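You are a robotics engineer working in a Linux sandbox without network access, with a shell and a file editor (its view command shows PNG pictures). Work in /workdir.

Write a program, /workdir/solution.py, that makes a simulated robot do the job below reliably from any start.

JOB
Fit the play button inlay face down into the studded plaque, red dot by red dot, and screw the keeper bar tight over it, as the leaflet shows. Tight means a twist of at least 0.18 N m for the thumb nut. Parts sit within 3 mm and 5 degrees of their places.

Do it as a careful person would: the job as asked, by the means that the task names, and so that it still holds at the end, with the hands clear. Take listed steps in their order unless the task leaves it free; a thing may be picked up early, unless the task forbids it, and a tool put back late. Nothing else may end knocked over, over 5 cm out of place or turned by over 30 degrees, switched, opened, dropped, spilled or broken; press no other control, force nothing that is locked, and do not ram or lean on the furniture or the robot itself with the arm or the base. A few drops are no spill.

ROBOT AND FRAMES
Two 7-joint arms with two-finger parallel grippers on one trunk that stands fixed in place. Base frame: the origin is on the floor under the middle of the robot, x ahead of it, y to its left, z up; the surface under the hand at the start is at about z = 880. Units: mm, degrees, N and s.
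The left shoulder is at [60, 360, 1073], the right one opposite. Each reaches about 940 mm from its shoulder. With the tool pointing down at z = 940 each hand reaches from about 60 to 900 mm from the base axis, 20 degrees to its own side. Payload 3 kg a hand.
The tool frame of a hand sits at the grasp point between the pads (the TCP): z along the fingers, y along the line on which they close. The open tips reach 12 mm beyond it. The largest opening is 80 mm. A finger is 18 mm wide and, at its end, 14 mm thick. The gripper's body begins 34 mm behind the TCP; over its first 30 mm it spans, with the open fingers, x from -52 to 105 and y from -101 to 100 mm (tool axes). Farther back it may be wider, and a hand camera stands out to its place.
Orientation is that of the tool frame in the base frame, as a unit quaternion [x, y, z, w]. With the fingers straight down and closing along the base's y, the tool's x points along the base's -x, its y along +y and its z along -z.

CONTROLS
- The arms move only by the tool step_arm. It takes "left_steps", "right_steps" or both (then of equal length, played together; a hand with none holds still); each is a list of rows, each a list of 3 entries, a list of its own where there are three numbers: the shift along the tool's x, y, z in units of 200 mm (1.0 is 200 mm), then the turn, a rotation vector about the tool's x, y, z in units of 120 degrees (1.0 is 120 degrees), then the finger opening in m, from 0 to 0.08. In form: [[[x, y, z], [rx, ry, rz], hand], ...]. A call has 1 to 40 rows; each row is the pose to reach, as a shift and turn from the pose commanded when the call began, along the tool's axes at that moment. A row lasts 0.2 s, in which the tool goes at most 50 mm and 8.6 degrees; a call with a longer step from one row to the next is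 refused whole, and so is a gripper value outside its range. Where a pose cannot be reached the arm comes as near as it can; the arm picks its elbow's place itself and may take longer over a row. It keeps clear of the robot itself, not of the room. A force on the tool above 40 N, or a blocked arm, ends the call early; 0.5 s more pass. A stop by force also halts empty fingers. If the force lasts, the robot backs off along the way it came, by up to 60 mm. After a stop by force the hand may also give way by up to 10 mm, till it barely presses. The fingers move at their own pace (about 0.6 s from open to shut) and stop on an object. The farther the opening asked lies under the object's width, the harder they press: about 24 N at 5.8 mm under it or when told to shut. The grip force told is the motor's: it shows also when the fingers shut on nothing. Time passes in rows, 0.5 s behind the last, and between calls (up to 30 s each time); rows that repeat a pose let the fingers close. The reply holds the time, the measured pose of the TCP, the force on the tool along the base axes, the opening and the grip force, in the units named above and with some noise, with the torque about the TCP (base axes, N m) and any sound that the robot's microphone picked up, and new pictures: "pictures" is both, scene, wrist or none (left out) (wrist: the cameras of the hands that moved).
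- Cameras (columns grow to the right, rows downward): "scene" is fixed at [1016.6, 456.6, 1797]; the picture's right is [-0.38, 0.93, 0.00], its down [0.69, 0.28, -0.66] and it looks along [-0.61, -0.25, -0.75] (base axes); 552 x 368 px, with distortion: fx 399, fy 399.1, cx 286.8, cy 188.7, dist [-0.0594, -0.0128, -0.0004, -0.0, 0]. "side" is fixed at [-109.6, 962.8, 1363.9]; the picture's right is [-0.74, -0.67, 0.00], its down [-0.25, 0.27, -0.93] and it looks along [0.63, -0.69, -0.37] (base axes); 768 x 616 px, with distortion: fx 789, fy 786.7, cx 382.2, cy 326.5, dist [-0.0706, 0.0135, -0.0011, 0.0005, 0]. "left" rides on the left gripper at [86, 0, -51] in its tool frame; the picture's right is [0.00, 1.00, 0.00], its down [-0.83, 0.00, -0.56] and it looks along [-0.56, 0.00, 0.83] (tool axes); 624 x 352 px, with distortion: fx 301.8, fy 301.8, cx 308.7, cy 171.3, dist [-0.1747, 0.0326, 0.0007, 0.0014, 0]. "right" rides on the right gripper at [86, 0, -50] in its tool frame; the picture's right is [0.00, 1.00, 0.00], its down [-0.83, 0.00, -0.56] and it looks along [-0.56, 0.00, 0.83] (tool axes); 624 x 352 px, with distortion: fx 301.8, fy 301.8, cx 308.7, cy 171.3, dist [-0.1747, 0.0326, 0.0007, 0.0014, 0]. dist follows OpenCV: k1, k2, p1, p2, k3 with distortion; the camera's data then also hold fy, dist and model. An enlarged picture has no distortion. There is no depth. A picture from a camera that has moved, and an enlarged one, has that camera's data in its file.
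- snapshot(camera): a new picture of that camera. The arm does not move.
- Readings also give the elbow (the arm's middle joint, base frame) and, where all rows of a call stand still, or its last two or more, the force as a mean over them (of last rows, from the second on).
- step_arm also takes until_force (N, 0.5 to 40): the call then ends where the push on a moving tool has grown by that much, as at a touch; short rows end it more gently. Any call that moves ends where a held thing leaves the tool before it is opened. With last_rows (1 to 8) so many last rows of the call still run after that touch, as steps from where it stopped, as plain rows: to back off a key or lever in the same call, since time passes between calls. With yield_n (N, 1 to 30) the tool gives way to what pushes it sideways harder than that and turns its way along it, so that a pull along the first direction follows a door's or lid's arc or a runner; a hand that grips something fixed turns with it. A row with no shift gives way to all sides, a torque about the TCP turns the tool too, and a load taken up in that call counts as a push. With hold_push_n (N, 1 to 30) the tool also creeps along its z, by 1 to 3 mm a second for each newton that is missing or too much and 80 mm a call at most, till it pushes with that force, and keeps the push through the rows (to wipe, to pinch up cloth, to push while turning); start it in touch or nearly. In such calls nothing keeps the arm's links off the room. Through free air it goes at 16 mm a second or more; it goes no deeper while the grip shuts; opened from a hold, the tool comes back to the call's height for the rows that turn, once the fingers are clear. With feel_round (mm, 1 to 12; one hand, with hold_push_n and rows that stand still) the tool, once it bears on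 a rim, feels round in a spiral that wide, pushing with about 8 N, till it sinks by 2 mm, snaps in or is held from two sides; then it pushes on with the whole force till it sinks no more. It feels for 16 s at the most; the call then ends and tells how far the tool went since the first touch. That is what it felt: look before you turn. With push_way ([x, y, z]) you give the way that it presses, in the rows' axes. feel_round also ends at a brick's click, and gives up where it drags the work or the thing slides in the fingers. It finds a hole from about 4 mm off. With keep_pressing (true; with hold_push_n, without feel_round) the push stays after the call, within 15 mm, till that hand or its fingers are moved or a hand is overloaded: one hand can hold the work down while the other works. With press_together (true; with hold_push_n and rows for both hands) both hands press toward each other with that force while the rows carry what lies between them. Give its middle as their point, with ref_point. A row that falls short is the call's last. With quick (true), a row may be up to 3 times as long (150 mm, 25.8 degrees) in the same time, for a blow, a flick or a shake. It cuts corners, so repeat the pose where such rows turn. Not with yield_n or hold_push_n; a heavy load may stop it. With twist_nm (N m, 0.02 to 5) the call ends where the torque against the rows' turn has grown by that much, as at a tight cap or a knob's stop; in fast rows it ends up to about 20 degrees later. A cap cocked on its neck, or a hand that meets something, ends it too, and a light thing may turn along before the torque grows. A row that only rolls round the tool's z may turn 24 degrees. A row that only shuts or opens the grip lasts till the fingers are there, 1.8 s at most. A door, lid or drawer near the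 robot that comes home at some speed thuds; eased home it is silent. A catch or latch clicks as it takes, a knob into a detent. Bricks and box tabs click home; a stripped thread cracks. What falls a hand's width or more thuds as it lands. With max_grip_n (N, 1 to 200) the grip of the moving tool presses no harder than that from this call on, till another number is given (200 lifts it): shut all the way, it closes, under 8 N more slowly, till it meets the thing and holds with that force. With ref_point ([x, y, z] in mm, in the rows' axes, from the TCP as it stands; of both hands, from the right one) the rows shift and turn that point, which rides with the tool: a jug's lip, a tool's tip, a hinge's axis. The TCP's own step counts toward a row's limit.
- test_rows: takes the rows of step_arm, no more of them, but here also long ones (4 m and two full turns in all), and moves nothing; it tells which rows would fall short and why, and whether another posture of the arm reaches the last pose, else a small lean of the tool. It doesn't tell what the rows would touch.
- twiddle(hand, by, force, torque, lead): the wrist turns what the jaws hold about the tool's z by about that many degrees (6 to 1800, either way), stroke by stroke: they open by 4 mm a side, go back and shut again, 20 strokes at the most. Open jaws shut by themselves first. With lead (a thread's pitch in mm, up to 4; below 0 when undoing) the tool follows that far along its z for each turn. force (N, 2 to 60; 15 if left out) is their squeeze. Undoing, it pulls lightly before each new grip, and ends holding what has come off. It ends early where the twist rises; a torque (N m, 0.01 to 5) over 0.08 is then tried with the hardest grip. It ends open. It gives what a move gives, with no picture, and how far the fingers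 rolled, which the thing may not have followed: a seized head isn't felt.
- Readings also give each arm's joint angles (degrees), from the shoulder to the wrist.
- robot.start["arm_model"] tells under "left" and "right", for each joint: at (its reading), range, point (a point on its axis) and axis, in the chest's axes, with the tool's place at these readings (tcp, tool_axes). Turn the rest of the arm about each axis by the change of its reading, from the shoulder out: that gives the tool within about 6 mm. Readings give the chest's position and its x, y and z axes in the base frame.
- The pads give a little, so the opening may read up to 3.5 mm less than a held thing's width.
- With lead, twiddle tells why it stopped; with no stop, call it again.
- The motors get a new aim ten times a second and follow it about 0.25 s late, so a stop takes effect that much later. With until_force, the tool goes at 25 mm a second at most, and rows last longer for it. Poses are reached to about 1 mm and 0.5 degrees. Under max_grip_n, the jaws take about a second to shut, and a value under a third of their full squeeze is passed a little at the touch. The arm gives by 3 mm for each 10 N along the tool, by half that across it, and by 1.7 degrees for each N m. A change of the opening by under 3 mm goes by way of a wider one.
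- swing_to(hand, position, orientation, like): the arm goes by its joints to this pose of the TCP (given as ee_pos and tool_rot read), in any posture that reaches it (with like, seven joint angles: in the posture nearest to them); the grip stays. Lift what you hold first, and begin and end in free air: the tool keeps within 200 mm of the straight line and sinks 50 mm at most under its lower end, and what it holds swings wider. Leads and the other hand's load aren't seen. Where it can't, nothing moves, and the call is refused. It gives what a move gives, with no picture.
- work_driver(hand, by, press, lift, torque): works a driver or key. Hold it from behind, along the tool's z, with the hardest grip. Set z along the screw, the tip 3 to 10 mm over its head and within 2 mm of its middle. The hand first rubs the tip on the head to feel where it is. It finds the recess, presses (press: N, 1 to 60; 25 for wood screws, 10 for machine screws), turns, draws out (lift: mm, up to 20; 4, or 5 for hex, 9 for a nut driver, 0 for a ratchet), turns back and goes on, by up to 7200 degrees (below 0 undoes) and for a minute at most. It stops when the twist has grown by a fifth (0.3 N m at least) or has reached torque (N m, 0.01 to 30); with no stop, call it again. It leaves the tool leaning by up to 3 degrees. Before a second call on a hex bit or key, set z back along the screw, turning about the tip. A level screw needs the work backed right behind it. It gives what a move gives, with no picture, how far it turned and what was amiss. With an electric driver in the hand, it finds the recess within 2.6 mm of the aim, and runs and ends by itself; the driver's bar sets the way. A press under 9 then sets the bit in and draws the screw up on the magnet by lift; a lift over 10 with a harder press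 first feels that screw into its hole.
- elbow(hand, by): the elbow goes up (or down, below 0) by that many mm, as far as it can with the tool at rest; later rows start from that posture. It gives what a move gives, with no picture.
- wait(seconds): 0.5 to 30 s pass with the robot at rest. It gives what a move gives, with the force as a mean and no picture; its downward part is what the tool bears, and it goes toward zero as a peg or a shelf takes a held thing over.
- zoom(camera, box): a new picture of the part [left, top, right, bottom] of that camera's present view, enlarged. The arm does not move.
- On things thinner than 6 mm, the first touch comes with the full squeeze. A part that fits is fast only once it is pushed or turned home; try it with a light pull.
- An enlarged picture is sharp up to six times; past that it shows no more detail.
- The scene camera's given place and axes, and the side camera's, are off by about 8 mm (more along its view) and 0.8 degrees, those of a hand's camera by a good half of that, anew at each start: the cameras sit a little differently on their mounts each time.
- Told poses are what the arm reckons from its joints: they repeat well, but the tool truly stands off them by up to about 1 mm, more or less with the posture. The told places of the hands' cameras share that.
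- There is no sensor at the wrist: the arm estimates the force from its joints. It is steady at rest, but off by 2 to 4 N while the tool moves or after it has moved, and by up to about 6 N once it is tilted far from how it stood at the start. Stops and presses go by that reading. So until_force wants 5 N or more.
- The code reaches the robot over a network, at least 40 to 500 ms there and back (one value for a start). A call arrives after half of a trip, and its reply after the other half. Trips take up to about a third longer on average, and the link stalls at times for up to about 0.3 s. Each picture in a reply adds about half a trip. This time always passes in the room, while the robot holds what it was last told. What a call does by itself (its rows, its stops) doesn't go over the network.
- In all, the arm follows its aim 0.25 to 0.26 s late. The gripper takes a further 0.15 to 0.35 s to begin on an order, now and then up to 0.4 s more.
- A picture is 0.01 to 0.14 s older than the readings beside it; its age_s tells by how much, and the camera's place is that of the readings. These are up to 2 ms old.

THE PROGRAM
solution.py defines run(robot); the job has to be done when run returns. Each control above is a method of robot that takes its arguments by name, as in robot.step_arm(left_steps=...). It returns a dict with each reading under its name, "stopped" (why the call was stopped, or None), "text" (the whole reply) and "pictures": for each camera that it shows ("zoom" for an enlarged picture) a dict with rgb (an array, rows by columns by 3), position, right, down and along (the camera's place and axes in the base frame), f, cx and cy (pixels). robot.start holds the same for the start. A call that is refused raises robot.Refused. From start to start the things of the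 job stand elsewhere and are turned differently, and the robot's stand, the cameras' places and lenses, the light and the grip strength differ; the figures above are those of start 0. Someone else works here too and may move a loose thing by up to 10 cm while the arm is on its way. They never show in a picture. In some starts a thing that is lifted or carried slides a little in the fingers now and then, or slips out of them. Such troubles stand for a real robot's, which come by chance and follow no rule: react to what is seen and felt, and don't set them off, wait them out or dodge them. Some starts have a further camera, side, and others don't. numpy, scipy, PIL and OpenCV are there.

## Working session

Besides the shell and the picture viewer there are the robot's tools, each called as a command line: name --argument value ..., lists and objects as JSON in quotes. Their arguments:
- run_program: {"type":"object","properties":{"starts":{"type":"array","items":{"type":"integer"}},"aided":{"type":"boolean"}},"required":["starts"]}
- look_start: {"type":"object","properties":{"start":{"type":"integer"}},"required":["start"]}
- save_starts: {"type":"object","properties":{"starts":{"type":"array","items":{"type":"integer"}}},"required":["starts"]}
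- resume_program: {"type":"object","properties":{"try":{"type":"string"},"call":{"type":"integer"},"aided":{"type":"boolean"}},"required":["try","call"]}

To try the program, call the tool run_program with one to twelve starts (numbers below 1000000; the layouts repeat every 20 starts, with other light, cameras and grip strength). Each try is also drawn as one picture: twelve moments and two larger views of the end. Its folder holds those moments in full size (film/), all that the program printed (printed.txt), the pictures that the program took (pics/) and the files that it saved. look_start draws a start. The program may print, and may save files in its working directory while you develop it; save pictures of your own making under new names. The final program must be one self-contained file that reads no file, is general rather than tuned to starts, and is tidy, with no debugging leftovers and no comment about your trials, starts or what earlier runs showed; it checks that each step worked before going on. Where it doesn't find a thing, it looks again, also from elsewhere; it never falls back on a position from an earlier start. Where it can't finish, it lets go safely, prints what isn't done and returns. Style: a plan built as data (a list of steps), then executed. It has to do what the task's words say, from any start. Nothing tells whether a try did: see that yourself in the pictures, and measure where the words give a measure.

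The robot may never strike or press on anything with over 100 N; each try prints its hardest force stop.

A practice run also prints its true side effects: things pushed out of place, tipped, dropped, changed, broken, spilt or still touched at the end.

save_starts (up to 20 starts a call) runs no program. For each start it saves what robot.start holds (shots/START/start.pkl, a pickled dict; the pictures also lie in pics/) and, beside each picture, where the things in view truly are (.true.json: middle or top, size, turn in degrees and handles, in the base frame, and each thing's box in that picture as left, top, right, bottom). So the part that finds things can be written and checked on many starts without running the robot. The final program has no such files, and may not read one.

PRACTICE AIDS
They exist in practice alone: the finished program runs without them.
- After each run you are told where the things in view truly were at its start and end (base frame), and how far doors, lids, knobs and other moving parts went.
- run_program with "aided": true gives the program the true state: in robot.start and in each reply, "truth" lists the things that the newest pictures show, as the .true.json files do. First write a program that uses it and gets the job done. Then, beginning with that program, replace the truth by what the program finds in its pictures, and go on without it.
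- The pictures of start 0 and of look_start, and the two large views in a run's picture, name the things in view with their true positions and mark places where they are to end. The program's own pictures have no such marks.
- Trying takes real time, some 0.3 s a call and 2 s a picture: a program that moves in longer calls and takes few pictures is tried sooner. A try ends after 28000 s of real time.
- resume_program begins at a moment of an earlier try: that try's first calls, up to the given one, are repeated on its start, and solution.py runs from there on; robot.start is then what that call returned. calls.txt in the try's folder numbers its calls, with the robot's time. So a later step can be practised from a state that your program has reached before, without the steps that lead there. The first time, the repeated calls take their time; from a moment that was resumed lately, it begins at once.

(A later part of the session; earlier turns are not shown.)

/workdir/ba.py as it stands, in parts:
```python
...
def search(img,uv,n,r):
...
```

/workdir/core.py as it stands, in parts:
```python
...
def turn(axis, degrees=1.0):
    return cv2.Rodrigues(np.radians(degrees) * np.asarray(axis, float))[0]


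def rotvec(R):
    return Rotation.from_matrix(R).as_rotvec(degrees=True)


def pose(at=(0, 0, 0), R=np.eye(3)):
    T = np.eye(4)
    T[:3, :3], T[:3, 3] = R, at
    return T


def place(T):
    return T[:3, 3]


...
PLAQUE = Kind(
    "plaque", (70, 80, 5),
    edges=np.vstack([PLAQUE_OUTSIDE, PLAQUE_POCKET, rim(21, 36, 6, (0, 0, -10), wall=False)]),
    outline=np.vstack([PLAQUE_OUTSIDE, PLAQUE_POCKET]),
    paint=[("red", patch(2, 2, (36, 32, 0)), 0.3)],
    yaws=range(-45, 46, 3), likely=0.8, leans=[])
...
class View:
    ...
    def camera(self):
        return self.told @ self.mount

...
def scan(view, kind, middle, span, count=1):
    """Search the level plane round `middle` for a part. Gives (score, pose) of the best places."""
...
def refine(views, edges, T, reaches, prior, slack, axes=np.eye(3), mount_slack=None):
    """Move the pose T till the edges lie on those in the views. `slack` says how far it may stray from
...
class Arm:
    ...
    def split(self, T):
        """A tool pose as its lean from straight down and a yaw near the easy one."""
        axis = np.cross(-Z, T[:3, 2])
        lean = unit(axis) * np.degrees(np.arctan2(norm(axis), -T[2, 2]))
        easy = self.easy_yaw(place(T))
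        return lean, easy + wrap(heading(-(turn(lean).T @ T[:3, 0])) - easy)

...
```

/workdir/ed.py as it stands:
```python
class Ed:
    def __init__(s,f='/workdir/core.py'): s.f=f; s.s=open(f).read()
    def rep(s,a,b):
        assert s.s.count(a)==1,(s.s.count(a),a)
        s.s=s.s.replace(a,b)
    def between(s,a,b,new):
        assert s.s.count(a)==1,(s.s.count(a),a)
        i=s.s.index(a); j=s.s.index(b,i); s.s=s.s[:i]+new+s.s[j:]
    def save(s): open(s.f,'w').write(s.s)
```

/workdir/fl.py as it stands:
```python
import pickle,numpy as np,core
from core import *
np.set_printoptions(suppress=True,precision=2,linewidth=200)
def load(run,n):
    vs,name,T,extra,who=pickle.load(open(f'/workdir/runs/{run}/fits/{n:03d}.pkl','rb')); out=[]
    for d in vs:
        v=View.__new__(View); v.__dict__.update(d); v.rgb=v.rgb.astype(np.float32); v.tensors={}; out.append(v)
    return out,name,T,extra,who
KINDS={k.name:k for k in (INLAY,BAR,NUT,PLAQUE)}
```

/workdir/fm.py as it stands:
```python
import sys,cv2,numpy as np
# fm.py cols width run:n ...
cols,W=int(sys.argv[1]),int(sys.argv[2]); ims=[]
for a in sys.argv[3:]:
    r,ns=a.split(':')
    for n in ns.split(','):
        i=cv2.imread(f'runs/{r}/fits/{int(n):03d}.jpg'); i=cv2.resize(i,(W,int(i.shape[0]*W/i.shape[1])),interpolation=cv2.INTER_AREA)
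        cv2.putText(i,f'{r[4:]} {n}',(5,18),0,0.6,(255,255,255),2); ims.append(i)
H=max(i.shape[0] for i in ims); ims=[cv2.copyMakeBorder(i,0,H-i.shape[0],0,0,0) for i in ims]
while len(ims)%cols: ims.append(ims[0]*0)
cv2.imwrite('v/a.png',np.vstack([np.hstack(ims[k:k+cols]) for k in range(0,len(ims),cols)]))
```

run_program --starts '[57,58,59,60,61,64,67,69,70,71,72,74]' --aided true

```text
start 57: the program ran to its end; ended at 541 s after 308 calls; force stops 0; side effects: none; picture: runs/015_start57/film.png
truly, at the start (base frame, mm): play button inlay middle [555.0, 95.0, 908.0], turned -90.0 degrees; keeper bar middle [595.0, -254.0, 899.0], turned -128.0 degrees; thumb nut middle [511.0, -331.0, 901.0], turned 66.0 degrees; thumb nut middle [475.0, -282.0, 901.0], turned -28.0 degrees; studded plaque middle [555.0, -80.0, 918.0], turned -90.0 degrees; button kit board middle [555.0, -80.0, 892.0], turned -90.0 degrees; paint pyramid middle [626.0, -530.0, 903.0], turned -91.0 degrees; painted plaque middle [689.0, -573.0, 936.0], turned -90.0 degrees
truly, at the end (base frame, mm): play button inlay middle [580.0, -81.0, 910.0], turned -91.0 degrees; keeper bar middle [579.0, -80.0, 920.0], turned -91.0 degrees; thumb nut middle [581.0, -23.0, 931.0], turned 119.0 degrees; thumb nut middle [579.0, -137.0, 931.0], turned 136.0 degrees; play button leaflet middle [535.0, 431.0, 1013.0], turned -90.0 degrees; paint pyramid middle [626.0, -530.0, 903.0], turned -91.0 degrees; painted plaque middle [689.0, -573.0, 936.0], turned -90.0 degrees; lid middle [735.0, 485.0, 936.0], turned -90.0 degrees; glitter jar middle [735.0, 485.0, 909.0], turned -90.0 degrees; paint pyramid middle [643.0, -635.0, 903.0], turned -79.0 degrees
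truly, parts that move: glue gun switch slides from 0 (shut) to 8 (open) mm: 0 at the start, 0 to 0 on the way, 0 at the end; glue gun trigger slides from 0 (shut) to 10 (open) mm: -0 at the start, -0 to -0 on the way, -0 at the end

twists ['0.26', '0.23', '0.26'] t 541.0 cpu 24

start 58: the program ran to its end; ended at 50 s after 25 calls; force stops 0; side effects: none; picture: runs/015_start58/film.png
truly, at the start (base frame, mm): play button inlay middle [555.0, 245.0, 908.0], turned -90.0 degrees; keeper bar middle [643.0, -88.0, 899.0], turned 56.0 degrees; thumb nut middle [461.0, -215.0, 886.0], turned -156.0 degrees; thumb nut middle [454.0, -118.0, 901.0], turned -85.0 degrees; paint pyramid middle [626.0, -380.0, 903.0], turned -91.0 degrees; glue gun switch middle [893.0, 215.0, 1001.0], slid to 0.0 (shut 0.0, open 8.0); mixing cup middle [725.0, 165.0, 908.0], turned -90.0 degrees; painted plaque middle [689.0, -423.0, 936.0], turned -90.0 degrees; lid middle [900.0, 335.0, 1008.0], turned -80.0 degrees; hot glue gun middle [874.0, 215.0, 949.0], turned 180.0 degrees; glue gun trigger middle [879.0, 215.0, 935.0], slid to -0.0 (shut 0.0, open 10.0); resin mould middle [740.0, 325.0, 888.0], turned -90.0 degrees; paint pyramid middle [748.0, -370.0, 903.0], turned -52.0 degrees; paint pyramid middle [643.0, -485.0, 903.0], turned -79.0 degrees; studded plaque middle [555.0, 70.0, 918.0], turned -90.0 degrees; button kit board middle [555.0, 70.0, 892.0], turned -90.0 degrees
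truly, at the end (base frame, mm): play button inlay middle [555.0, 245.0, 908.0], turned -90.0 degrees; keeper bar middle [643.0, -88.0, 899.0], turned 56.0 degrees; thumb nut middle [461.0, -215.0, 886.0], turned -156.0 degrees; thumb nut middle [454.0, -118.0, 901.0], turned -85.0 degrees; play button leaflet middle [561.0, 599.0, 1013.0], turned -85.0 degrees; painted plaque middle [689.0, -423.0, 936.0], turned -90.0 degrees; paint pyramid middle [626.0, -380.0, 903.0], turned -91.0 degrees; paint pyramid middle [643.0, -485.0, 903.0], turned -79.0 degrees; paint pyramid middle [748.0, -370.0, 903.0], turned -52.0 degrees
truly, parts that move: glue gun switch slides from 0 (shut) to 8 (open) mm: 0 at the start, 0 to 0 on the way, 0 at the end; glue gun trigger slides from 0 (shut) to 10 (open) mm: -0 at the start, -0 to -0 on the way, -0 at the end
[41s] Stopped: the right camera gets no clear view of the plaque. Not done: measure it with the right camera; measure it with the left camera; fit the inlay into the pocket; lay the keeper bar over the studs; put a nut on the right stud; run the right nut down; put a nut on the left stud; tighten the left nut; tighten the right nut; try the left nut again; check the work
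twists [] t 50.4 cpu 9

start 59: the program ran to its end; ended at 505 s after 334 calls; force stops 0; side effects: none; picture: runs/015_start59/film.png
truly, at the start (base frame, mm): play button inlay middle [605.0, 145.0, 908.0], turned -90.0 degrees; keeper bar middle [640.0, -227.0, 899.0], turned -22.0 degrees; thumb nut middle [527.0, -211.0, 901.0], turned -152.0 degrees; thumb nut middle [646.0, -317.0, 886.0], turned 124.0 degrees; studded plaque middle [605.0, -30.0, 918.0], turned -90.0 degrees; button kit board middle [605.0, -30.0, 892.0], turned -90.0 degrees; paint pyramid middle [676.0, -480.0, 903.0], turned -91.0 degrees; painted plaque middle [739.0, -523.0, 936.0], turned -90.0 degrees; paint pyramid middle [693.0, -585.0, 903.0], turned -79.0 degrees; mixing cup middle [775.0, 65.0, 908.0], turned -90.0 degrees
truly, at the end (base frame, mm): play button inlay middle [630.0, -31.0, 910.0], turned -91.0 degrees; keeper bar middle [629.0, -31.0, 920.0], turned -91.0 degrees; thumb nut middle [629.0, -88.0, 931.0], turned -3.0 degrees; thumb nut middle [631.0, 26.0, 931.0], turned 161.0 degrees; play button leaflet middle [593.0, 488.0, 1013.0], turned -91.0 degrees; paint pyramid middle [676.0, -480.0, 903.0], turned -91.0 degrees; painted plaque middle [739.0, -523.0, 936.0], turned -90.0 degrees; paint pyramid middle [693.0, -585.0, 903.0], turned -79.0 degrees
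truly, parts that move: glue gun switch slides from 0 (shut) to 8 (open) mm: 0 at the start, 0 to 0 on the way, 0 at the end; glue gun trigger slides from 0 (shut) to 10 (open) mm: -0 at the start, -0 to -0 on the way, -0 at the end

twists ['0.28', '0.29', '0.26'] t 505.2 cpu 22

start 60: the program ran to its end; ended at 464 s after 272 calls; force stops 0; side effects: none; picture: runs/015_start60/film.png
truly, at the start (base frame, mm): play button inlay middle [555.0, 195.0, 908.0], turned -90.0 degrees; keeper bar middle [568.0, -96.0, 899.0], turned 179.0 degrees; thumb nut middle [555.0, -236.0, 901.0], turned 50.0 degrees; thumb nut middle [462.0, -227.0, 901.0], turned -152.0 degrees; mixing cup middle [725.0, 115.0, 908.0], turned -90.0 degrees; studded plaque middle [555.0, 20.0, 918.0], turned -90.0 degrees; button kit board middle [555.0, 20.0, 892.0], turned -90.0 degrees; resin mould middle [740.0, 275.0, 888.0], turned -90.0 degrees; painted plaque middle [689.0, -473.0, 936.0], turned -90.0 degrees; paint pyramid middle [626.0, -430.0, 903.0], turned -91.0 degrees; glue gun switch middle [893.0, 165.0, 1001.0], slid to 0.0 (shut 0.0, open 8.0); lid middle [900.0, 285.0, 1008.0], turned -80.0 degrees; hot glue gun middle [874.0, 165.0, 949.0], turned 180.0 degrees; paint pyramid middle [643.0, -535.0, 903.0], turned -79.0 degrees; glue gun trigger middle [879.0, 165.0, 935.0], slid to -0.0 (shut 0.0, open 10.0); paint pyramid middle [748.0, -420.0, 903.0], turned -52.0 degrees
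truly, at the end (base frame, mm): play button inlay middle [579.0, 19.0, 910.0], turned -91.0 degrees; keeper bar middle [579.0, 20.0, 920.0], turned -91.0 degrees; thumb nut middle [579.0, -37.0, 931.0], turned -146.0 degrees; thumb nut middle [581.0, 77.0, 931.0], turned -110.0 degrees; play button leaflet middle [563.0, 560.0, 1013.0], turned -85.0 degrees; paint pyramid middle [626.0, -430.0, 903.0], turned -91.0 degrees; painted plaque middle [689.0, -473.0, 936.0], turned -90.0 degrees; paint pyramid middle [643.0, -535.0, 903.0], turned -79.0 degrees; paint pyramid middle [748.0, -420.0, 903.0], turned -52.0 degrees; lid middle [735.0, 585.0, 936.0], turned -90.0 degrees
truly, parts that move: glue gun switch slides from 0 (shut) to 8 (open) mm: 0 at the start, 0 to 0 on the way, 0 at the end; glue gun trigger slides from 0 (shut) to 10 (open) mm: -0 at the start, -0 to -0 on the way, -0 at the end

twists ['0.23', '0.29', '0.25'] t 463.8 cpu 24

start 61: the program ran to its end; ended at 600 s after 368 calls; force stops 0; side effects: none; picture: runs/015_start61/film.png
truly, at the start (base frame, mm): play button inlay middle [505.0, 195.0, 908.0], turned -90.0 degrees; keeper bar middle [379.0, -141.0, 890.0], turned 89.0 degrees; thumb nut middle [625.0, -231.0, 890.0], turned 174.0 degrees; thumb nut middle [498.0, -167.0, 901.0], turned -173.0 degrees; mixing cup middle [675.0, 115.0, 908.0], turned -90.0 degrees; studded plaque middle [505.0, 20.0, 918.0], turned -90.0 degrees; glue gun switch middle [843.0, 165.0, 1001.0], slid to 0.0 (shut 0.0, open 8.0); painted plaque middle [639.0, -473.0, 936.0], turned -90.0 degrees; button kit board middle [505.0, 20.0, 892.0], turned -90.0 degrees; paint pyramid middle [576.0, -430.0, 903.0], turned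 -91.0 degrees; hot glue gun middle [824.0, 165.0, 949.0], turned 180.0 degrees; glue gun trigger middle [829.0, 165.0, 935.0], slid to -0.0 (shut 0.0, open 10.0); paint pyramid middle [698.0, -420.0, 903.0], turned -52.0 degrees; resin mould middle [690.0, 275.0, 888.0], turned -90.0 degrees; lid middle [850.0, 285.0, 1008.0], turned -80.0 degrees; paint pyramid middle [593.0, -535.0, 903.0], turned -79.0 degrees
truly, at the end (base frame, mm): play button inlay middle [530.0, 19.0, 910.0], turned -91.0 degrees; keeper bar middle [529.0, 20.0, 920.0], turned 89.0 degrees; thumb nut middle [531.0, 76.0, 931.0], turned 124.0 degrees; thumb nut middle [529.0, -38.0, 931.0], turned -9.0 degrees; play button leaflet middle [525.0, 575.0, 1013.0], turned -87.0 degrees; painted plaque middle [639.0, -473.0, 936.0], turned -90.0 degrees; paint pyramid middle [576.0, -430.0, 903.0], turned -91.0 degrees; paint pyramid middle [593.0, -535.0, 903.0], turned -79.0 degrees; paint pyramid middle [698.0, -420.0, 903.0], turned -52.0 degrees; lid middle [685.0, 585.0, 936.0], turned -90.0 degrees; resin mould middle [690.0, 275.0, 888.0], turned -90.0 degrees; paint pyramid middle [717.0, -534.0, 903.0], turned -82.0 degrees; glitter jar middle [685.0, 585.0, 909.0], turned -90.0 degrees
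truly, parts that move: glue gun switch slides from 0 (shut) to 8 (open) mm: 0 at the start, 0 to 0 on the way, 0 at the end; glue gun trigger slides from 0 (shut) to 10 (open) mm: -0 at the start, -0 to -0 on the way, -0 at the end

twists ['0.26', '0.39', '0.34'] t 599.9 cpu 37

start 64: the program ran to its end; ended at 530 s after 310 calls; force stops 0; side effects: none; picture: runs/015_start64/film.png
truly, at the start (base frame, mm): play button inlay middle [555.0, 195.0, 908.0], turned -90.0 degrees; keeper bar middle [639.0, -191.0, 899.0], turned -117.0 degrees; thumb nut middle [435.0, -130.0, 890.0], turned -30.0 degrees; thumb nut middle [625.0, 125.0, 901.0], turned 58.0 degrees; paint pyramid middle [626.0, -430.0, 903.0], turned -91.0 degrees; painted plaque middle [689.0, -473.0, 936.0], turned -90.0 degrees; paint pyramid middle [747.0, -420.0, 903.0], turned -52.0 degrees; mixing cup middle [725.0, 115.0, 908.0], turned -90.0 degrees; resin mould middle [740.0, 275.0, 888.0], turned -90.0 degrees; lid middle [900.0, 285.0, 1008.0], turned -80.0 degrees; studded plaque middle [555.0, 20.0, 918.0], turned -90.0 degrees; glue gun switch middle [893.0, 165.0, 1001.0], slid to 0.0 (shut 0.0, open 8.0); paint pyramid middle [643.0, -535.0, 903.0], turned -79.0 degrees; cork mat middle [800.0, -75.0, 882.0], turned -89.0 degrees; button kit board middle [555.0, 20.0, 892.0], turned -90.0 degrees; play button leaflet middle [541.0, 552.0, 1013.0], turned -92.0 degrees
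truly, at the end (base frame, mm): play button inlay middle [580.0, 19.0, 910.0], turned -91.0 degrees; keeper bar middle [580.0, 19.0, 920.0], turned -91.0 degrees; thumb nut middle [581.0, 76.0, 931.0], turned -71.0 degrees; thumb nut middle [580.0, -38.0, 931.0], turned 53.0 degrees; play button leaflet middle [541.0, 552.0, 1013.0], turned -92.0 degrees; painted plaque middle [689.0, -473.0, 936.0], turned -90.0 degrees; paint pyramid middle [626.0, -430.0, 903.0], turned -91.0 degrees; paint pyramid middle [643.0, -535.0, 903.0], turned -79.0 degrees; paint pyramid middle [747.0, -420.0, 903.0], turned -52.0 degrees; lid middle [735.0, 585.0, 936.0], turned -90.0 degrees
truly, parts that move: glue gun switch slides from 0 (shut) to 8 (open) mm: 0 at the start, 0 to 0 on the way, 0 at the end; glue gun trigger slides from 0 (shut) to 10 (open) mm: -0 at the start, -0 to -0 on the way, -0 at the end

twists ['0.25', '0.30', '0.24'] t 530.0 cpu 25

start 67: the program ran to its end; ended at 509 s after 291 calls; force stops 0; side effects: none; picture: runs/015_start67/film.png
truly, at the start (base frame, mm): play button inlay middle [655.0, 145.0, 908.0], turned -90.0 degrees; keeper bar middle [694.0, -184.0, 899.0], turned 9.0 degrees; thumb nut middle [603.0, -333.0, 886.0], turned -147.0 degrees; thumb nut middle [535.0, -273.0, 890.0], turned 91.0 degrees; studded plaque middle [655.0, -30.0, 918.0], turned -90.0 degrees; button kit board middle [655.0, -30.0, 892.0], turned -90.0 degrees; mixing cup middle [825.0, 65.0, 908.0], turned -90.0 degrees; resin mould middle [840.0, 225.0, 888.0], turned -90.0 degrees; glue gun switch middle [993.0, 115.0, 1001.0], slid to 0.0 (shut 0.0, open 8.0); hot glue gun middle [974.0, 115.0, 949.0], turned 180.0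 degrees; lid middle [1000.0, 235.0, 1008.0], turned -80.0 degrees; paint pyramid middle [726.0, -480.0, 903.0], turned -91.0 degrees; play button leaflet middle [659.0, 461.0, 1013.0], turned -88.0 degrees; resin bottle middle [1000.0, 235.0, 946.0], turned -80.0 degrees; cork mat middle [900.0, -125.0, 882.0], turned -89.0 degrees; painted plaque middle [789.0, -523.0, 936.0], turned -90.0 degrees
truly, at the end (base frame, mm): play button inlay middle [679.0, -30.0, 910.0], turned -91.0 degrees; keeper bar middle [678.0, -31.0, 920.0], turned 89.0 degrees; thumb nut middle [680.0, 26.0, 931.0], turned -114.0 degrees; thumb nut middle [679.0, -88.0, 931.0], turned 179.0 degrees; play button leaflet middle [663.0, 465.0, 1013.0], turned -87.0 degrees; paint pyramid middle [726.0, -480.0, 903.0], turned -91.0 degrees
truly, parts that move: glue gun switch slides from 0 (shut) to 8 (open) mm: 0 at the start, 0 to 0 on the way, 0 at the end; curing start key slides from 0 (shut) to 2 (open) mm: -0 at the start, -0 to -0 on the way, -0 at the end; glue gun trigger slides from 0 (shut) to 10 (open) mm: -0 at the start, -0 to -0 on the way, -0 at the end

twists ['0.35', '0.42', '0.31'] t 508.7 cpu 24

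start 69: the program ran to its end; ended at 540 s after 358 calls; force stops 0; side effects: none; picture: runs/015_start69/film.png
truly, at the start (base frame, mm): play button inlay middle [505.0, 245.0, 908.0], turned -90.0 degrees; keeper bar middle [505.0, -65.0, 899.0], turned 0.0 degrees; thumb nut middle [496.0, -200.0, 892.0], turned 22.0 degrees; thumb nut middle [428.0, 185.0, 901.0], turned -60.0 degrees; painted plaque middle [639.0, -423.0, 936.0], turned -90.0 degrees; paint pyramid middle [576.0, -380.0, 903.0], turned -91.0 degrees; paint pyramid middle [698.0, -370.0, 903.0], turned -52.0 degrees; play button leaflet middle [497.0, 610.0, 1013.0], turned -89.0 degrees; resin mould middle [690.0, 325.0, 888.0], turned -90.0 degrees; paint pyramid middle [717.0, -484.0, 903.0], turned -82.0 degrees; lid middle [850.0, 335.0, 1008.0], turned -80.0 degrees; mixing cup middle [675.0, 165.0, 908.0], turned -90.0 degrees; glue gun switch middle [843.0, 215.0, 1001.0], slid to 0.0 (shut 0.0, open 8.0); cork mat middle [750.0, -25.0, 882.0], turned -89.0 degrees; studded plaque middle [505.0, 70.0, 918.0], turned -90.0 degrees; button kit board middle [505.0, 70.0, 892.0], turned -90.0 degrees
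truly, at the end (base frame, mm): play button inlay middle [530.0, 69.0, 910.0], turned -91.0 degrees; keeper bar middle [529.0, 70.0, 920.0], turned 89.0 degrees; thumb nut middle [531.0, 126.0, 931.0], turned -108.0 degrees; thumb nut middle [529.0, 12.0, 931.0], turned -46.0 degrees; painted plaque middle [639.0, -423.0, 936.0], turned -90.0 degrees; play button leaflet middle [497.0, 610.0, 1013.0], turned -89.0 degrees; paint pyramid middle [576.0, -380.0, 903.0], turned -91.0 degrees; paint pyramid middle [593.0, -485.0, 903.0], turned -79.0 degrees; paint pyramid middle [698.0, -370.0, 903.0], turned -52.0 degrees; resin mould middle [690.0, 325.0, 888.0], turned -90.0 degrees; paint pyramid middle [717.0, -484.0, 903.0], turned -82.0 degrees; lid middle [685.0, 635.0, 936.0], turned -90.0 degrees; lid middle [850.0, 335.0, 1008.0], turned -80.0 degrees
truly, parts that move: glue gun switch slides from 0 (shut) to 8 (open) mm: 0 at the start, 0 to 0 on the way, 0 at the end; glue gun trigger slides from 0 (shut) to 10 (open) mm: -0 at the start, -0 to -0 on the way, -0 at the end

twists ['0.28', '0.37', '0.44'] t 539.5 cpu 25

start 70: the program ran to its end; ended at 440 s after 285 calls; force stops 0; side effects: none; picture: runs/015_start70/film.png
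truly, at the start (base frame, mm): play button inlay middle [455.0, 245.0, 908.0], turned -90.0 degrees; keeper bar middle [354.0, -112.0, 899.0], turned -98.0 degrees; thumb nut middle [580.0, 48.0, 887.0], turned 56.0 degrees; thumb nut middle [468.0, -151.0, 901.0], turned 137.0 degrees; mixing cup middle [625.0, 165.0, 908.0], turned -90.0 degrees; paint pyramid middle [648.0, -370.0, 903.0], turned -52.0 degrees; painted plaque middle [589.0, -423.0, 936.0], turned -90.0 degrees; paint pyramid middle [526.0, -380.0, 903.0], turned -91.0 degrees; studded plaque middle [455.0, 70.0, 918.0], turned -90.0 degrees; glue gun switch middle [793.0, 215.0, 1001.0], slid to 0.0 (shut 0.0, open 8.0); cork mat middle [700.0, -25.0, 882.0], turned -89.0 degrees; resin mould middle [640.0, 325.0, 888.0], turned -90.0 degrees; button kit board middle [455.0, 70.0, 892.0], turned -90.0 degrees; lid middle [800.0, 335.0, 1008.0], turned -80.0 degrees; hot glue gun middle [774.0, 215.0, 949.0], turned 180.0 degrees; glue gun trigger middle [779.0, 215.0, 935.0], slid to -0.0 (shut 0.0, open 10.0)
truly, at the end (base frame, mm): play button inlay middle [480.0, 70.0, 910.0], turned -91.0 degrees; keeper bar middle [479.0, 70.0, 920.0], turned -91.0 degrees; thumb nut middle [481.0, 127.0, 931.0], turned 13.0 degrees; thumb nut middle [479.0, 13.0, 931.0], turned -74.0 degrees; painted plaque middle [589.0, -423.0, 936.0], turned -90.0 degrees; paint pyramid middle [526.0, -380.0, 903.0], turned -91.0 degrees; paint pyramid middle [543.0, -485.0, 903.0], turned -79.0 degrees; play button leaflet middle [450.0, 622.0, 1013.0], turned -94.0 degrees; paint pyramid middle [648.0, -370.0, 903.0], turned -52.0 degrees; paint pyramid middle [667.0, -484.0, 903.0], turned -82.0 degrees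; lid middle [800.0, 335.0, 1008.0], turned -80.0 degrees; resin mould middle [640.0, 325.0, 888.0], turned -90.0 degrees; lid middle [635.0, 635.0, 936.0], turned -90.0 degrees; glue gun switch middle [793.0, 215.0, 1001.0], slid to 0.0 (shut 0.0, open 8.0); mixing cup middle [625.0, 165.0, 908.0], turned -90.0 degrees; glitter jar middle [635.0, 635.0, 909.0], turned -90.0 degrees
truly, parts that move: glue gun switch slides from 0 (shut) to 8 (open) mm: 0 at the start, 0 to 0 on the way, 0 at the end; glue gun trigger slides from 0 (shut) to 10 (open) mm: -0 at the start, -0 to -0 on the way, -0 at the end

twists ['0.24', '0.22', '0.29'] t 439.6 cpu 22

start 71: the program ran to its end; ended at 804 s after 409 calls; force stops 0; side effects: none; picture: runs/015_start71/film.png
truly, at the start (base frame, mm): play button inlay middle [505.0, 145.0, 908.0], turned -90.0 degrees; keeper bar middle [384.0, -206.0, 891.0], turned -89.0 degrees; thumb nut middle [486.0, -307.0, 886.0], turned -126.0 degrees; thumb nut middle [556.0, -320.0, 886.0], turned 108.0 degrees; painted plaque middle [639.0, -523.0, 936.0], turned -90.0 degrees; paint pyramid middle [576.0, -480.0, 903.0], turned -91.0 degrees; paint pyramid middle [698.0, -470.0, 903.0], turned -52.0 degrees; studded plaque middle [505.0, -30.0, 918.0], turned -90.0 degrees; paint pyramid middle [593.0, -585.0, 903.0], turned -79.0 degrees; button kit board middle [505.0, -30.0, 892.0], turned -90.0 degrees; mixing cup middle [675.0, 65.0, 908.0], turned -90.0 degrees; paint pyramid middle [717.0, -584.0, 903.0], turned -82.0 degrees; glue gun switch middle [843.0, 115.0, 1001.0], slid to 0.0 (shut 0.0, open 8.0); hot glue gun middle [824.0, 115.0, 949.0], turned 180.0 degrees; cork mat middle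 [750.0, -125.0, 882.0], turned -88.0 degrees; glue gun trigger middle [829.0, 115.0, 935.0], slid to -0.0 (shut 0.0, open 10.0)
truly, at the end (base frame, mm): play button inlay middle [530.0, -31.0, 910.0], turned -91.0 degrees; keeper bar middle [529.0, -30.0, 920.0], turned -91.0 degrees; thumb nut middle [531.0, 26.0, 931.0], turned -79.0 degrees; thumb nut middle [530.0, -88.0, 931.0], turned 42.0 degrees; play button leaflet middle [502.0, 470.0, 1013.0], turned -86.0 degrees; painted plaque middle [639.0, -523.0, 936.0], turned -90.0 degrees; paint pyramid middle [576.0, -480.0, 903.0], turned -91.0 degrees; lid middle [685.0, 535.0, 936.0], turned -90.0 degrees; paint pyramid middle [593.0, -585.0, 903.0], turned -79.0 degrees; paint pyramid middle [698.0, -470.0, 903.0], turned -52.0 degrees; glitter jar middle [685.0, 535.0, 909.0], turned -90.0 degrees
truly, parts that move: glue gun switch slides from 0 (shut) to 8 (open) mm: 0 at the start, 0 to 0 on the way, 0 at the end; glue gun trigger slides from 0 (shut) to 10 (open) mm: -0 at the start, -0 to -0 on the way, -0 at the end
[234s] the thumb nut left the fingers; trying again
[270s] the thumb nut left the fingers; trying again
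[308s] the thumb nut left the fingers; trying again
[347s] the thumb nut left the fingers; trying again
[527s] the thumb nut left the fingers; trying again
twists ['0.30', '0.22', '0.23'] t 804.0 cpu 37

start 72: the program ran to its end; ended at 467 s after 309 calls; force stops 0; side effects: none; picture: runs/015_start72/film.png
truly, at the start (base frame, mm): play button inlay middle [605.0, 195.0, 908.0], turned -90.0 degrees; keeper bar middle [668.0, -197.0, 899.0], turned -159.0 degrees; thumb nut middle [708.0, -99.0, 901.0], turned 104.0 degrees; thumb nut middle [485.0, -200.0, 890.0], turned 92.0 degrees; paint pyramid middle [676.0, -430.0, 903.0], turned -91.0 degrees; painted plaque middle [739.0, -473.0, 936.0], turned -90.0 degrees; resin mould middle [790.0, 275.0, 888.0], turned -90.0 degrees; mixing cup middle [775.0, 115.0, 908.0], turned -90.0 degrees; paint pyramid middle [797.0, -420.0, 903.0], turned -52.0 degrees; paint pyramid middle [693.0, -535.0, 903.0], turned -79.0 degrees; lid middle [950.0, 285.0, 1008.0], turned -80.0 degrees; play button leaflet middle [608.0, 542.0, 1013.0], turned -88.0 degrees; glue gun switch middle [943.0, 165.0, 1001.0], slid to 0.0 (shut 0.0, open 8.0); studded plaque middle [605.0, 20.0, 918.0], turned -90.0 degrees; button kit board middle [605.0, 20.0, 892.0], turned -90.0 degrees; hot glue gun middle [924.0, 165.0, 949.0], turned 180.0 degrees
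truly, at the end (base frame, mm): play button inlay middle [629.0, 20.0, 910.0], turned -91.0 degrees; keeper bar middle [629.0, 20.0, 920.0], turned 89.0 degrees; thumb nut middle [629.0, -37.0, 931.0], turned 63.0 degrees; thumb nut middle [631.0, 77.0, 931.0], turned 40.0 degrees; play button leaflet middle [608.0, 542.0, 1013.0], turned -88.0 degrees; paint pyramid middle [676.0, -430.0, 903.0], turned -91.0 degrees; painted plaque middle [739.0, -473.0, 936.0], turned -90.0 degrees; paint pyramid middle [693.0, -535.0, 903.0], turned -79.0 degrees
truly, parts that move: glue gun switch slides from 0 (shut) to 8 (open) mm: 0 at the start, 0 to 0 on the way, 0 at the end; glue gun trigger slides from 0 (shut) to 10 (open) mm: -0 at the start, -0 to -0 on the way, -0 at the end

twists ['0.28', '0.24', '0.29'] t 466.6 cpu 27

start 74: the program ran to its end; ended at 600 s after 345 calls; force stops 0; side effects: none; picture: runs/015_start74/film.png
truly, at the start (base frame, mm): play button inlay middle [655.0, 145.0, 908.0], turned -90.0 degrees; keeper bar middle [607.0, -183.0, 899.0], turned 9.0 degrees; thumb nut middle [694.0, -263.0, 901.0], turned 131.0 degrees; thumb nut middle [569.0, -325.0, 886.0], turned -149.0 degrees; studded plaque middle [655.0, -30.0, 918.0], turned -90.0 degrees; button kit board middle [655.0, -30.0, 892.0], turned -90.0 degrees; paint pyramid middle [726.0, -480.0, 903.0], turned -91.0 degrees; mixing cup middle [825.0, 65.0, 908.0], turned -90.0 degrees; painted plaque middle [789.0, -523.0, 936.0], turned -90.0 degrees
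truly, at the end (base frame, mm): play button inlay middle [679.0, -30.0, 910.0], turned -91.0 degrees; keeper bar middle [678.0, -29.0, 920.0], turned 89.0 degrees; thumb nut middle [679.0, -87.0, 931.0], turned -35.0 degrees; thumb nut middle [680.0, 27.0, 931.0], turned -102.0 degrees; play button leaflet middle [649.0, 508.0, 1013.0], turned -88.0 degrees; paint pyramid middle [726.0, -480.0, 903.0], turned -91.0 degrees
truly, parts that move: glue gun switch slides from 0 (shut) to 8 (open) mm: 0 at the start, 0 to 0 on the way, 0 at the end; glue gun trigger slides from 0 (shut) to 10 (open) mm: -0 at the start, -0 to -0 on the way, -0 at the end

twists ['0.29', '0.27', '0.23'] t 599.7 cpu 27
```

```bash
cd /workdir; ./L runs/015_start58 | cut -c1-170 | grep -v TRUE | head -50; grep -h CONTROL runs/015_start*/dbg.txt
```

```text
1 find_plaque>move l 2.2 [479.6, 400.8, 1249.7] yaw -0 tl 0 F [0.4, -0.6, -0.7] Tz -0.03 op 79.9 0.1 j7 -4  lag [-0.4  0.8 -0.3]
2 find_plaque>tr r 4.5 [578.1, -59.4, 1285.1] yaw -0 tl 15 F [-1.8, 0.0, 2.1] Tz 0.09 op 79.9 0.0 j7 34  lag [-0.4  0.2 -0. ]
   scan plaque [(1.09, [588.0, 60.0], 0)]
## done: find the plaque
4 calibrate>tr r 7.5 [578.9, 56.8, 1094.5] yaw 19 tl 0 F [-0.4, 0.3, -0.5] Tz 0.19 op 79.9 0.0 j7 24  lag [-0.1 -0.  -0.2]
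6 calibrate>tr r 9.7 [575.4, 49.8, 1025.9] yaw 38 tl 18 F [-2.1, 1.3, 2.4] Tz 0.19 op 79.9 0.1 j7 6  lag [0.1 0.3 0.3]
8 calibrate>tr r 13.7 [565.5, 88.0, 1016.4] yaw 129 tl 8 F [-0.9, 1.3, -0.2] Tz 0.23 op 79.9 0.1 j7 -72  lag [-0.7  0.1 -0.3]
   scan plaque [(1.01, [590.0, 64.0], 0)]
   FIT1 c9 calibrate plaque [582.4  66.9 915.5] yaw -0.1 tilt 0.0 q 0.41 s 355
   scan plaque [(1.04, [590.0, 64.0], 0)]
   FIT2 c9 calibrate plaque [582.4  66.9 915.5] yaw -0.1 tilt 0.0 q 0.41 s 356
   scan plaque [(0.94, [588.0, 64.0], 0)]
   FIT3 c9 calibrate plaque [582.4  66.9 915.5] yaw -0.1 tilt 0.0 q 0.41 s 355
   scan plaque [(1.02, [588.0, 68.0], 0)]
   FIT4 c9 calibrate plaque [583.9  67.9 915.6] yaw 0.1 tilt 0.1 q 0.17 s 253
   scan plaque [(1.0, [590.0, 60.0], 0)]
   FIT5 c9 calibrate plaque [582.4  66.7 915.5] yaw -0.1 tilt 0.0 q 0.42 s 359
   scan plaque [(1.0, [594.0, 66.0], 0)]
   FIT6 c9 calibrate plaque [584.9  68.5 915.5] yaw -0.1 tilt 0.0 q 0.16 s 212
   scan plaque [(1.06, [584.0, 62.0], 0)]
   FIT7 c9 calibrate plaque [582.4  66.9 915.5] yaw -0.1 tilt 0.0 q 0.41 s 356
10 calibrate>tr r 19.7 [581.8, 53.6, 1095.1] yaw 43 tl 0 F [-1.2, 1.5, -0.6] Tz 0.11 op 79.9 0.1 j7 0  lag [0.6 0.3 0.4]
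12 calibrate>tr r 21.9 [580.9, 45.0, 1026.1] yaw 64 tl 18 F [-0.4, 0.9, 1.0] Tz 0.14 op 79.9 0.1 j7 -29  lag [-0.1 -0.1  0.5]
14 calibrate>tr r 25.8 [556.9, 75.9, 1016.5] yaw 153 tl 8 F [-0.9, 2.4, 2.1] Tz 0.17 op 79.9 0.1 j7 -97  lag [ 0.4 -0.2 -0.2]
   scan plaque [(1.07, [592.0, 68.0], 0)]
   FIT8 c15 calibrate plaque [584.8  67.8 915.8] yaw -0.0 tilt 0.1 q 0.18 s 276
   scan plaque [(1.09, [592.0, 68.0], 0)]
   FIT9 c15 calibrate plaque [585.7  68.4 915.7] yaw -0.1 tilt 0.0 q 0.16 s 238
   scan plaque [(0.94, [590.0, 68.0], 0)]
   FIT10 c15 calibrate plaque [584.7  67.8 915.8] yaw 0.0 tilt 0.1 q 0.17 s 277
   scan plaque [(1.08, [588.0, 72.0], 0)]
   FIT11 c15 calibrate plaque [582.  71. 915.] yaw 0.2 tilt 0.0 q 0.46 s 378
   scan plaque [(1.08, [594.0, 64.0], 0)]
   FIT12 c15 calibrate plaque [587.7  65.6 914.7] yaw -0.7 tilt 0.0 q 0.17 s 174
   scan plaque [(1.05, [596.0, 72.0], 0)]
   FIT13 c15 calibrate plaque [591.7  71.5 914.1] yaw -0.3 tilt 0.0 q 0.19 s 159
   scan plaque [(1.08, [586.0, 64.0], 0)]
   FIT14 c15 calibrate plaque [582.8  66.7 915.3] yaw -0.3 tilt 0.0 q 0.41 s 371
16 calibrate>tr r 33.4 [578.0, 61.1, 1094.9] yaw -7 tl 0 F [-0.9, 2.0, -0.1] Tz 0.11 op 79.9 0.0 j7 49  lag [-0.5  0.2  0.2]
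17 calibrate>tr r 34.3 [578.1, 61.1, 1094.7] yaw -6 tl 0 F [-1.2, 1.6, 0.0] Tz 0.07 op 79.9 0.1 j7 48  lag [-0.4  0.2  0. ]
19 calibrate>tr r 36.5 [572.5, 56.0, 1025.8] yaw 13 tl 18 F [-1.1, 0.7, 1.5] Tz 0.23 op 79.9 0.1 j7 39  lag [0.4 0.2 0.2]
21 calibrate>tr r 40.6 [580.4, 94.0, 1016.6] yaw 103 tl 8 F [-1.8, -0.6, 0.8] Tz 0.12 op 79.9 0.2 j7 -50  lag [ 0.3 -0.5 -0.1]
   scan plaque [(0.98, [586.0, 60.0], 0)]
   FIT15 c22 calibrate plaque [582.5  67.  915.7] yaw 0.2 tilt 0.1 q 0.38 s 314
   scan plaque [(1.06, [586.0, 60.0], 0)]
   FIT16 c22 calibrate plaque [582.5  67.  915.7] yaw 0.2 tilt 0.1 q 0.38 s 312
   scan plaque [(0.9, [584.0, 62.0], 0)]
   FIT17 c22 calibrate plaque [582.3  67.3 915.6] yaw 0.1 tilt 0.1 q 0.40 s 330
   scan plaque [(1.06, [586.0, 66.0], 0)]
   FIT18 c22 calibrate plaque [582.2  67.3 915.6] yaw 0.1 tilt 0.1 q 0.41 s 332
   CONTROL [0.01, -0.02, -0.04, 0.01, 0.04, 0.03, 0.03, 0.02, 0.03, -0.03, -0.02, 0.0]
   CONTROL [-0.08, -0.07, -0.09, 0.02, 0.02, -0.07, -0.03, -0.01, -0.01, 0.02, -0.07, 0.03]
   CONTROL [0.06, 0.01, 0.01, 0.04, -0.16, -0.01, 0.01, 0.07, 0.16, -0.05, -0.01, 0.0]
```

```bash
cd /workdir; python fm.py 1 1400 015_start58:1,11
```

```text
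(no output)
```

View /workdir/v/a.png

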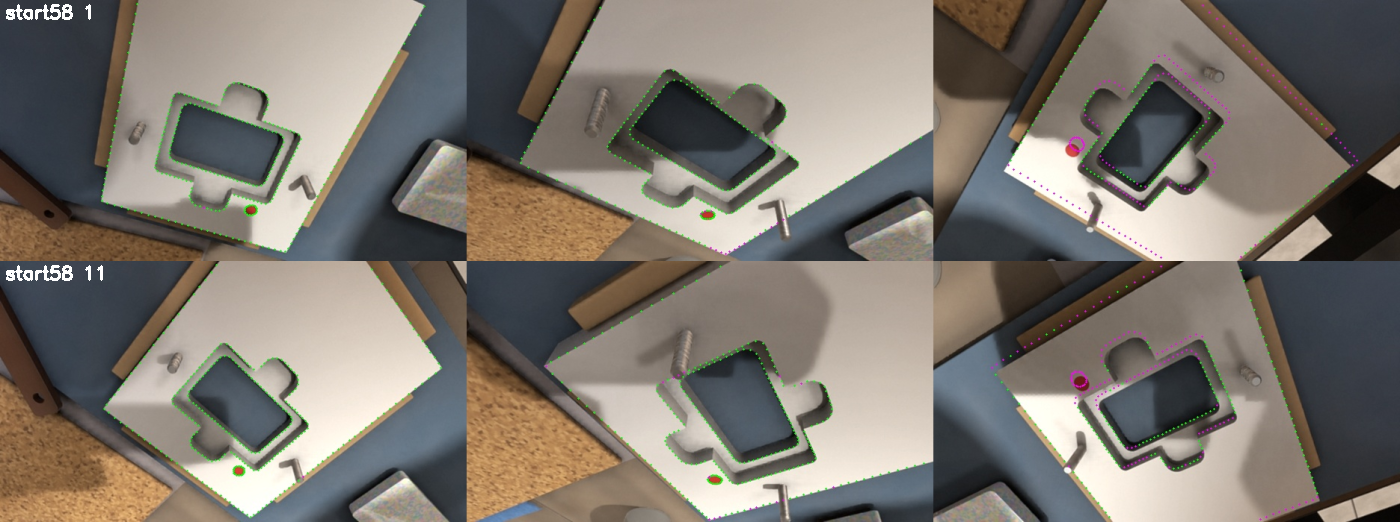

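```bash
cd /workdir; cat > t2.py <<'E'
from fl import *
import glob,os,sys,time
from multiprocessing import Pool
def align(views, kind, rough):
    mount=views[0].mount
    rows,spots=[],[]
    for view in views:
        found=scan(view,kind,place(rough),(24,24))[0][1]
        ray=place(found)-place(view.camera)
        slide=(np.eye(3)-np.outer(ray/ray[2],Z))@view.camera[:3,:3]
        rows.append(np.c_[np.eye(2),-slide[:2]]); spots.append(place(found)[:2])
    x=np.linalg.lstsq(np.vstack(rows+[np.c_[np.zeros((3,2)),0.3*np.eye(3)]]),np.r_[np.ravel(spots),-0.3*place(mount)],rcond=None)[0]
    mount[:3,3]+=x[2:]
    return pose((*x[:2],rough[2,3]),found[:3,:3])
def go(a):
    run,n,k=a
    views,name,T,extra,who=load(run,n); rough=extra[2]
    r=np.random.default_rng(k+n); E=pose(r.normal(0,2.5,3),turn(r.normal(0,0.35,3))) if k else np.eye(4)
    m=np.eye(4)
    for v in views: v.mount=m; v.told=v.told@E
    res=[]
    for guess in (0*Z,8*Z,-8*Z):
        m[:]=pose(guess); start=align(views,PLAQUE,rough); start=align(views,PLAQUE,start)
        fit=refine(views,PLAQUE.edges,start,REACH,rough,(20,20,0.7,0.1,0.1,5),mount_slack=(3,3,5,0.4,0.4,0.4))
        res.append(round(float(fit.quality),2))
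        if fit.quality>0.7: break
    return run,n,k,res,place(fit.pose),place(m),rotvec(m[:3,:3])
REACH=eval(sys.argv[1])
jobs=[]
for run in sorted(os.listdir('runs')):
    if run[:3] not in('014','015'): continue
    seen=set()
    for l in open(f'runs/{run}/dbg.txt'):
        if 'FIT' in l and ' calibrate ' in l:
            w=l.split()
            if w[1] not in seen: seen.add(w[1]); jobs+=[(run,int(w[0][3:]),k) for k in range(4)]
with Pool(os.cpu_count()) as p: out=p.map(go,jobs)
print(len(out),'first ok',sum(len(o[3])==1 for o in out),'fail',sum(o[3][-1]<=0.7 for o in out))
for o in out:
    if len(o[3])>1 or ('58' in o[0] and o[2]==0): print(*o)
M=np.array([np.r_[o[5],o[6]] for o in out if o[2]==0 and o[3][-1]>0.7]); print(M.std(0),np.abs(M).max(0)); print(np.percentile([o[3][-1] for o in out if o[2]==0],[0,10,50,90]))
E
nproc; time OMP_NUM_THREADS=1 python t2.py "(7,6,4,3,2,1.5,1,1)" 2>&1 | tail -30
```

```text
2
196 first ok 195 fail 0
014_start48 1 3 [0.45, 0.9] [630.04 -28.9  913.35] [  6.02   2.33 -15.55] [-0.26  0.84  0.17]
015_start58 1 0 [0.91] [580.09  69.65 914.31] [ 6.71 -4.77 -0.44] [0.17 0.39 0.08]
015_start58 8 0 [0.9] [580.51  69.64 914.35] [ 6.65 -4.73 -0.26] [0.16 0.4  0.05]
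015_start58 15 0 [0.87] [580.32  69.63 914.68] [ 6.66 -4.69 -0.65] [0.1  0.37 0.03]
[3.17 2.84 5.63 0.25 0.34 0.17] [ 6.71  7.82 11.35  0.67  1.13  0.39]
[0.79 0.87 0.9  0.92]
real	4m46.869s
user	9m3.290s
sys	0m15.481s
```

```bash
cd /workdir; cat > e1.py <<'E'
from ed import Ed
e=Ed()
e.rep('''def crossing(views, points):''','''def align(views, rough):
    """Shift the camera's mount till the plaque is found in the same place in all views. Gives that pose."""
    mount = views[0].mount
    rows, spots = [], []
    for view in views:
        found = scan(view, PLAQUE, place(rough), (24, 24))[0][1]
        ray = place(found) - place(view.camera)
        slide = (np.eye(3) - np.outer(ray / ray[2], Z)) @ view.camera[:3, :3]
        rows.append(np.c_[np.eye(2), -slide[:2]])
        spots.append(place(found)[:2])
    rows.append(np.c_[np.zeros((3, 2)), 0.3 * np.eye(3)])
    x, y, *shift = np.linalg.lstsq(np.vstack(rows), np.r_[np.ravel(spots), -0.3 * place(mount)], rcond=None)[0]
    mount[:3, 3] += shift
    return pose((x, y, rough[2, 3]), found[:3, :3])


def crossing(views, points):''')
e.rep('''                start = scan(views[0], PLAQUE, place(rough), (20, 20))[0][1]
                fit = refine(views, PLAQUE.edges, start, (9, 7, 6, 4, 3, 2, 1.5, 1, 1), rough,''','''                start = align(views, align(views, rough))
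                fit = refine(views, PLAQUE.edges, start, (7, 6, 4, 3, 2, 1.5, 1, 1), rough,''')
e.rep('(0 * Z, 8 * Z, -8 * Z, 5 * X, -5 * X, 5 * Y, -5 * Y)','(0 * Z, 8 * Z, -8 * Z)')
e.save()
E
python e1.py; grep -c "def align" core.py; cat > tw2.py <<'E'
import sys,re
for run in sys.argv[1:]:
    out=[]; on=False; g=0; tw=''
    for l in open(f'runs/{run}/dbg.txt'):
        if 'stroke>roll' in l:
            g=re.search(r' op \S+ (\S+)',l)[1]; tw='T' if 'torque grew' in l else ''
        if l.startswith('##'):
            if 'bears' in l: out.append('|')
            on=on or 'run the right' in l
        if on and 'STROKE' in l:
            w=l.split(); out.append(('' if w[1]=='6.5' else 's'+tw)+f'{float(w[2])*100:.0f}@{float(w[4]):.0f}')
    s=' '.join(out); print(run[4:],'g',g,' '.join(out[5:]))
E
python tw2.py 015_start{57,59,60,61,64,67,69,70,71,72,74}
```

```text
1
start57 g 30.1 s-3@128 s-2@-131 s-2@-31 s14@138 11@132 20@126 26@119 | s4@-147 sT9@136 23@136 | 8@120 -6@120 26@119 |
start59 g 22.3 s-12@-166 s-1@-65 s-8@34 s12@171 sT7@167 16@166 5@165 7@163 7@163 17@163 -30@163 14@163 13@161 28@161 | s-14@122 sT20@-2 4@-3 -3@-3 -6@-3 29@-3 | -3@161 14@161 26@161 |
start60 g 26.7 s8@-82 s6@26 s-6@134 s13@-104 23@-110 | s9@18 s8@-145 sT12@-145 13@-145 14@-145 -4@-145 8@-145 29@-145 | 25@-110 |
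start61 g 28.8 s-4@174 s3@-78 s-8@29 s19@139 s16@125 10@125 7@125 0@125 26@123 | s5@-158 sT15@-9 39@-9 | 14@124 5@124 -18@124 34@124 |
start64 g 19.9 s-4@-10 s-10@98 s-36@-154 s12@-46 15@-46 3@-51 9@-57 -7@-62 18@-68 25@-75 | s8@1 s13@101 s-8@53 0@53 30@53 | 18@-71 24@-71 |
start67 g 31.2 s4@-54 s-1@53 s1@161 s16@-87 sT25@-114 35@-114 | s11@-45 sT19@-176 -2@-176 2@-176 17@180 42@179 | 31@-114 |
start69 g 28.5 s5@-58 s-4@50 s-1@158 s15@-92 13@-93 18@-97 20@-103 28@-109 | s9@78 s8@-46 sT24@-46 14@-46 -3@-46 -8@-46 37@-46 | 15@-108 -2@-108 -1@-108 44@-108 |
start70 g 30.6 s-7@70 s0@179 s-10@-74 s7@36 1@36 8@31 10@25 15@19 24@13 | s4@100 sT5@-36 12@-42 10@-49 16@-55 17@-61 14@-67 22@-73 | 29@13 |
start71 g 27.0 s3@-47 s3@61 s0@169 sT0@-51 -2@-52 5@-52 9@-57 11@-63 16@-69 21@-75 30@-80 | s1@-141 sT11@53 11@53 16@48 22@42 | 23@-79 |
start72 g 31.1 s2@62 s-1@167 s-4@-85 sT-3@47 16@45 12@45 -5@45 17@44 28@39 | s9@-92 sT1@75 17@69 24@63 | 15@40 10@40 5@40 -7@40 29@40 |
start74 g 25.8 s2@-25 s-3@84 s6@-169 s11@-59 sT16@-90 11@-92 12@-95 17@-96 19@-96 8@-96 5@-96 17@-97 17@-98 15@-98 7@-99 s1@-100 s12@-101 -3@-101 12@-101 29@-102 | s-4@-139 s2@-27 sT-1@-31 -1@-31 27@-35 | 5@-102 1@-102 21@-102 23@-102 |
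```

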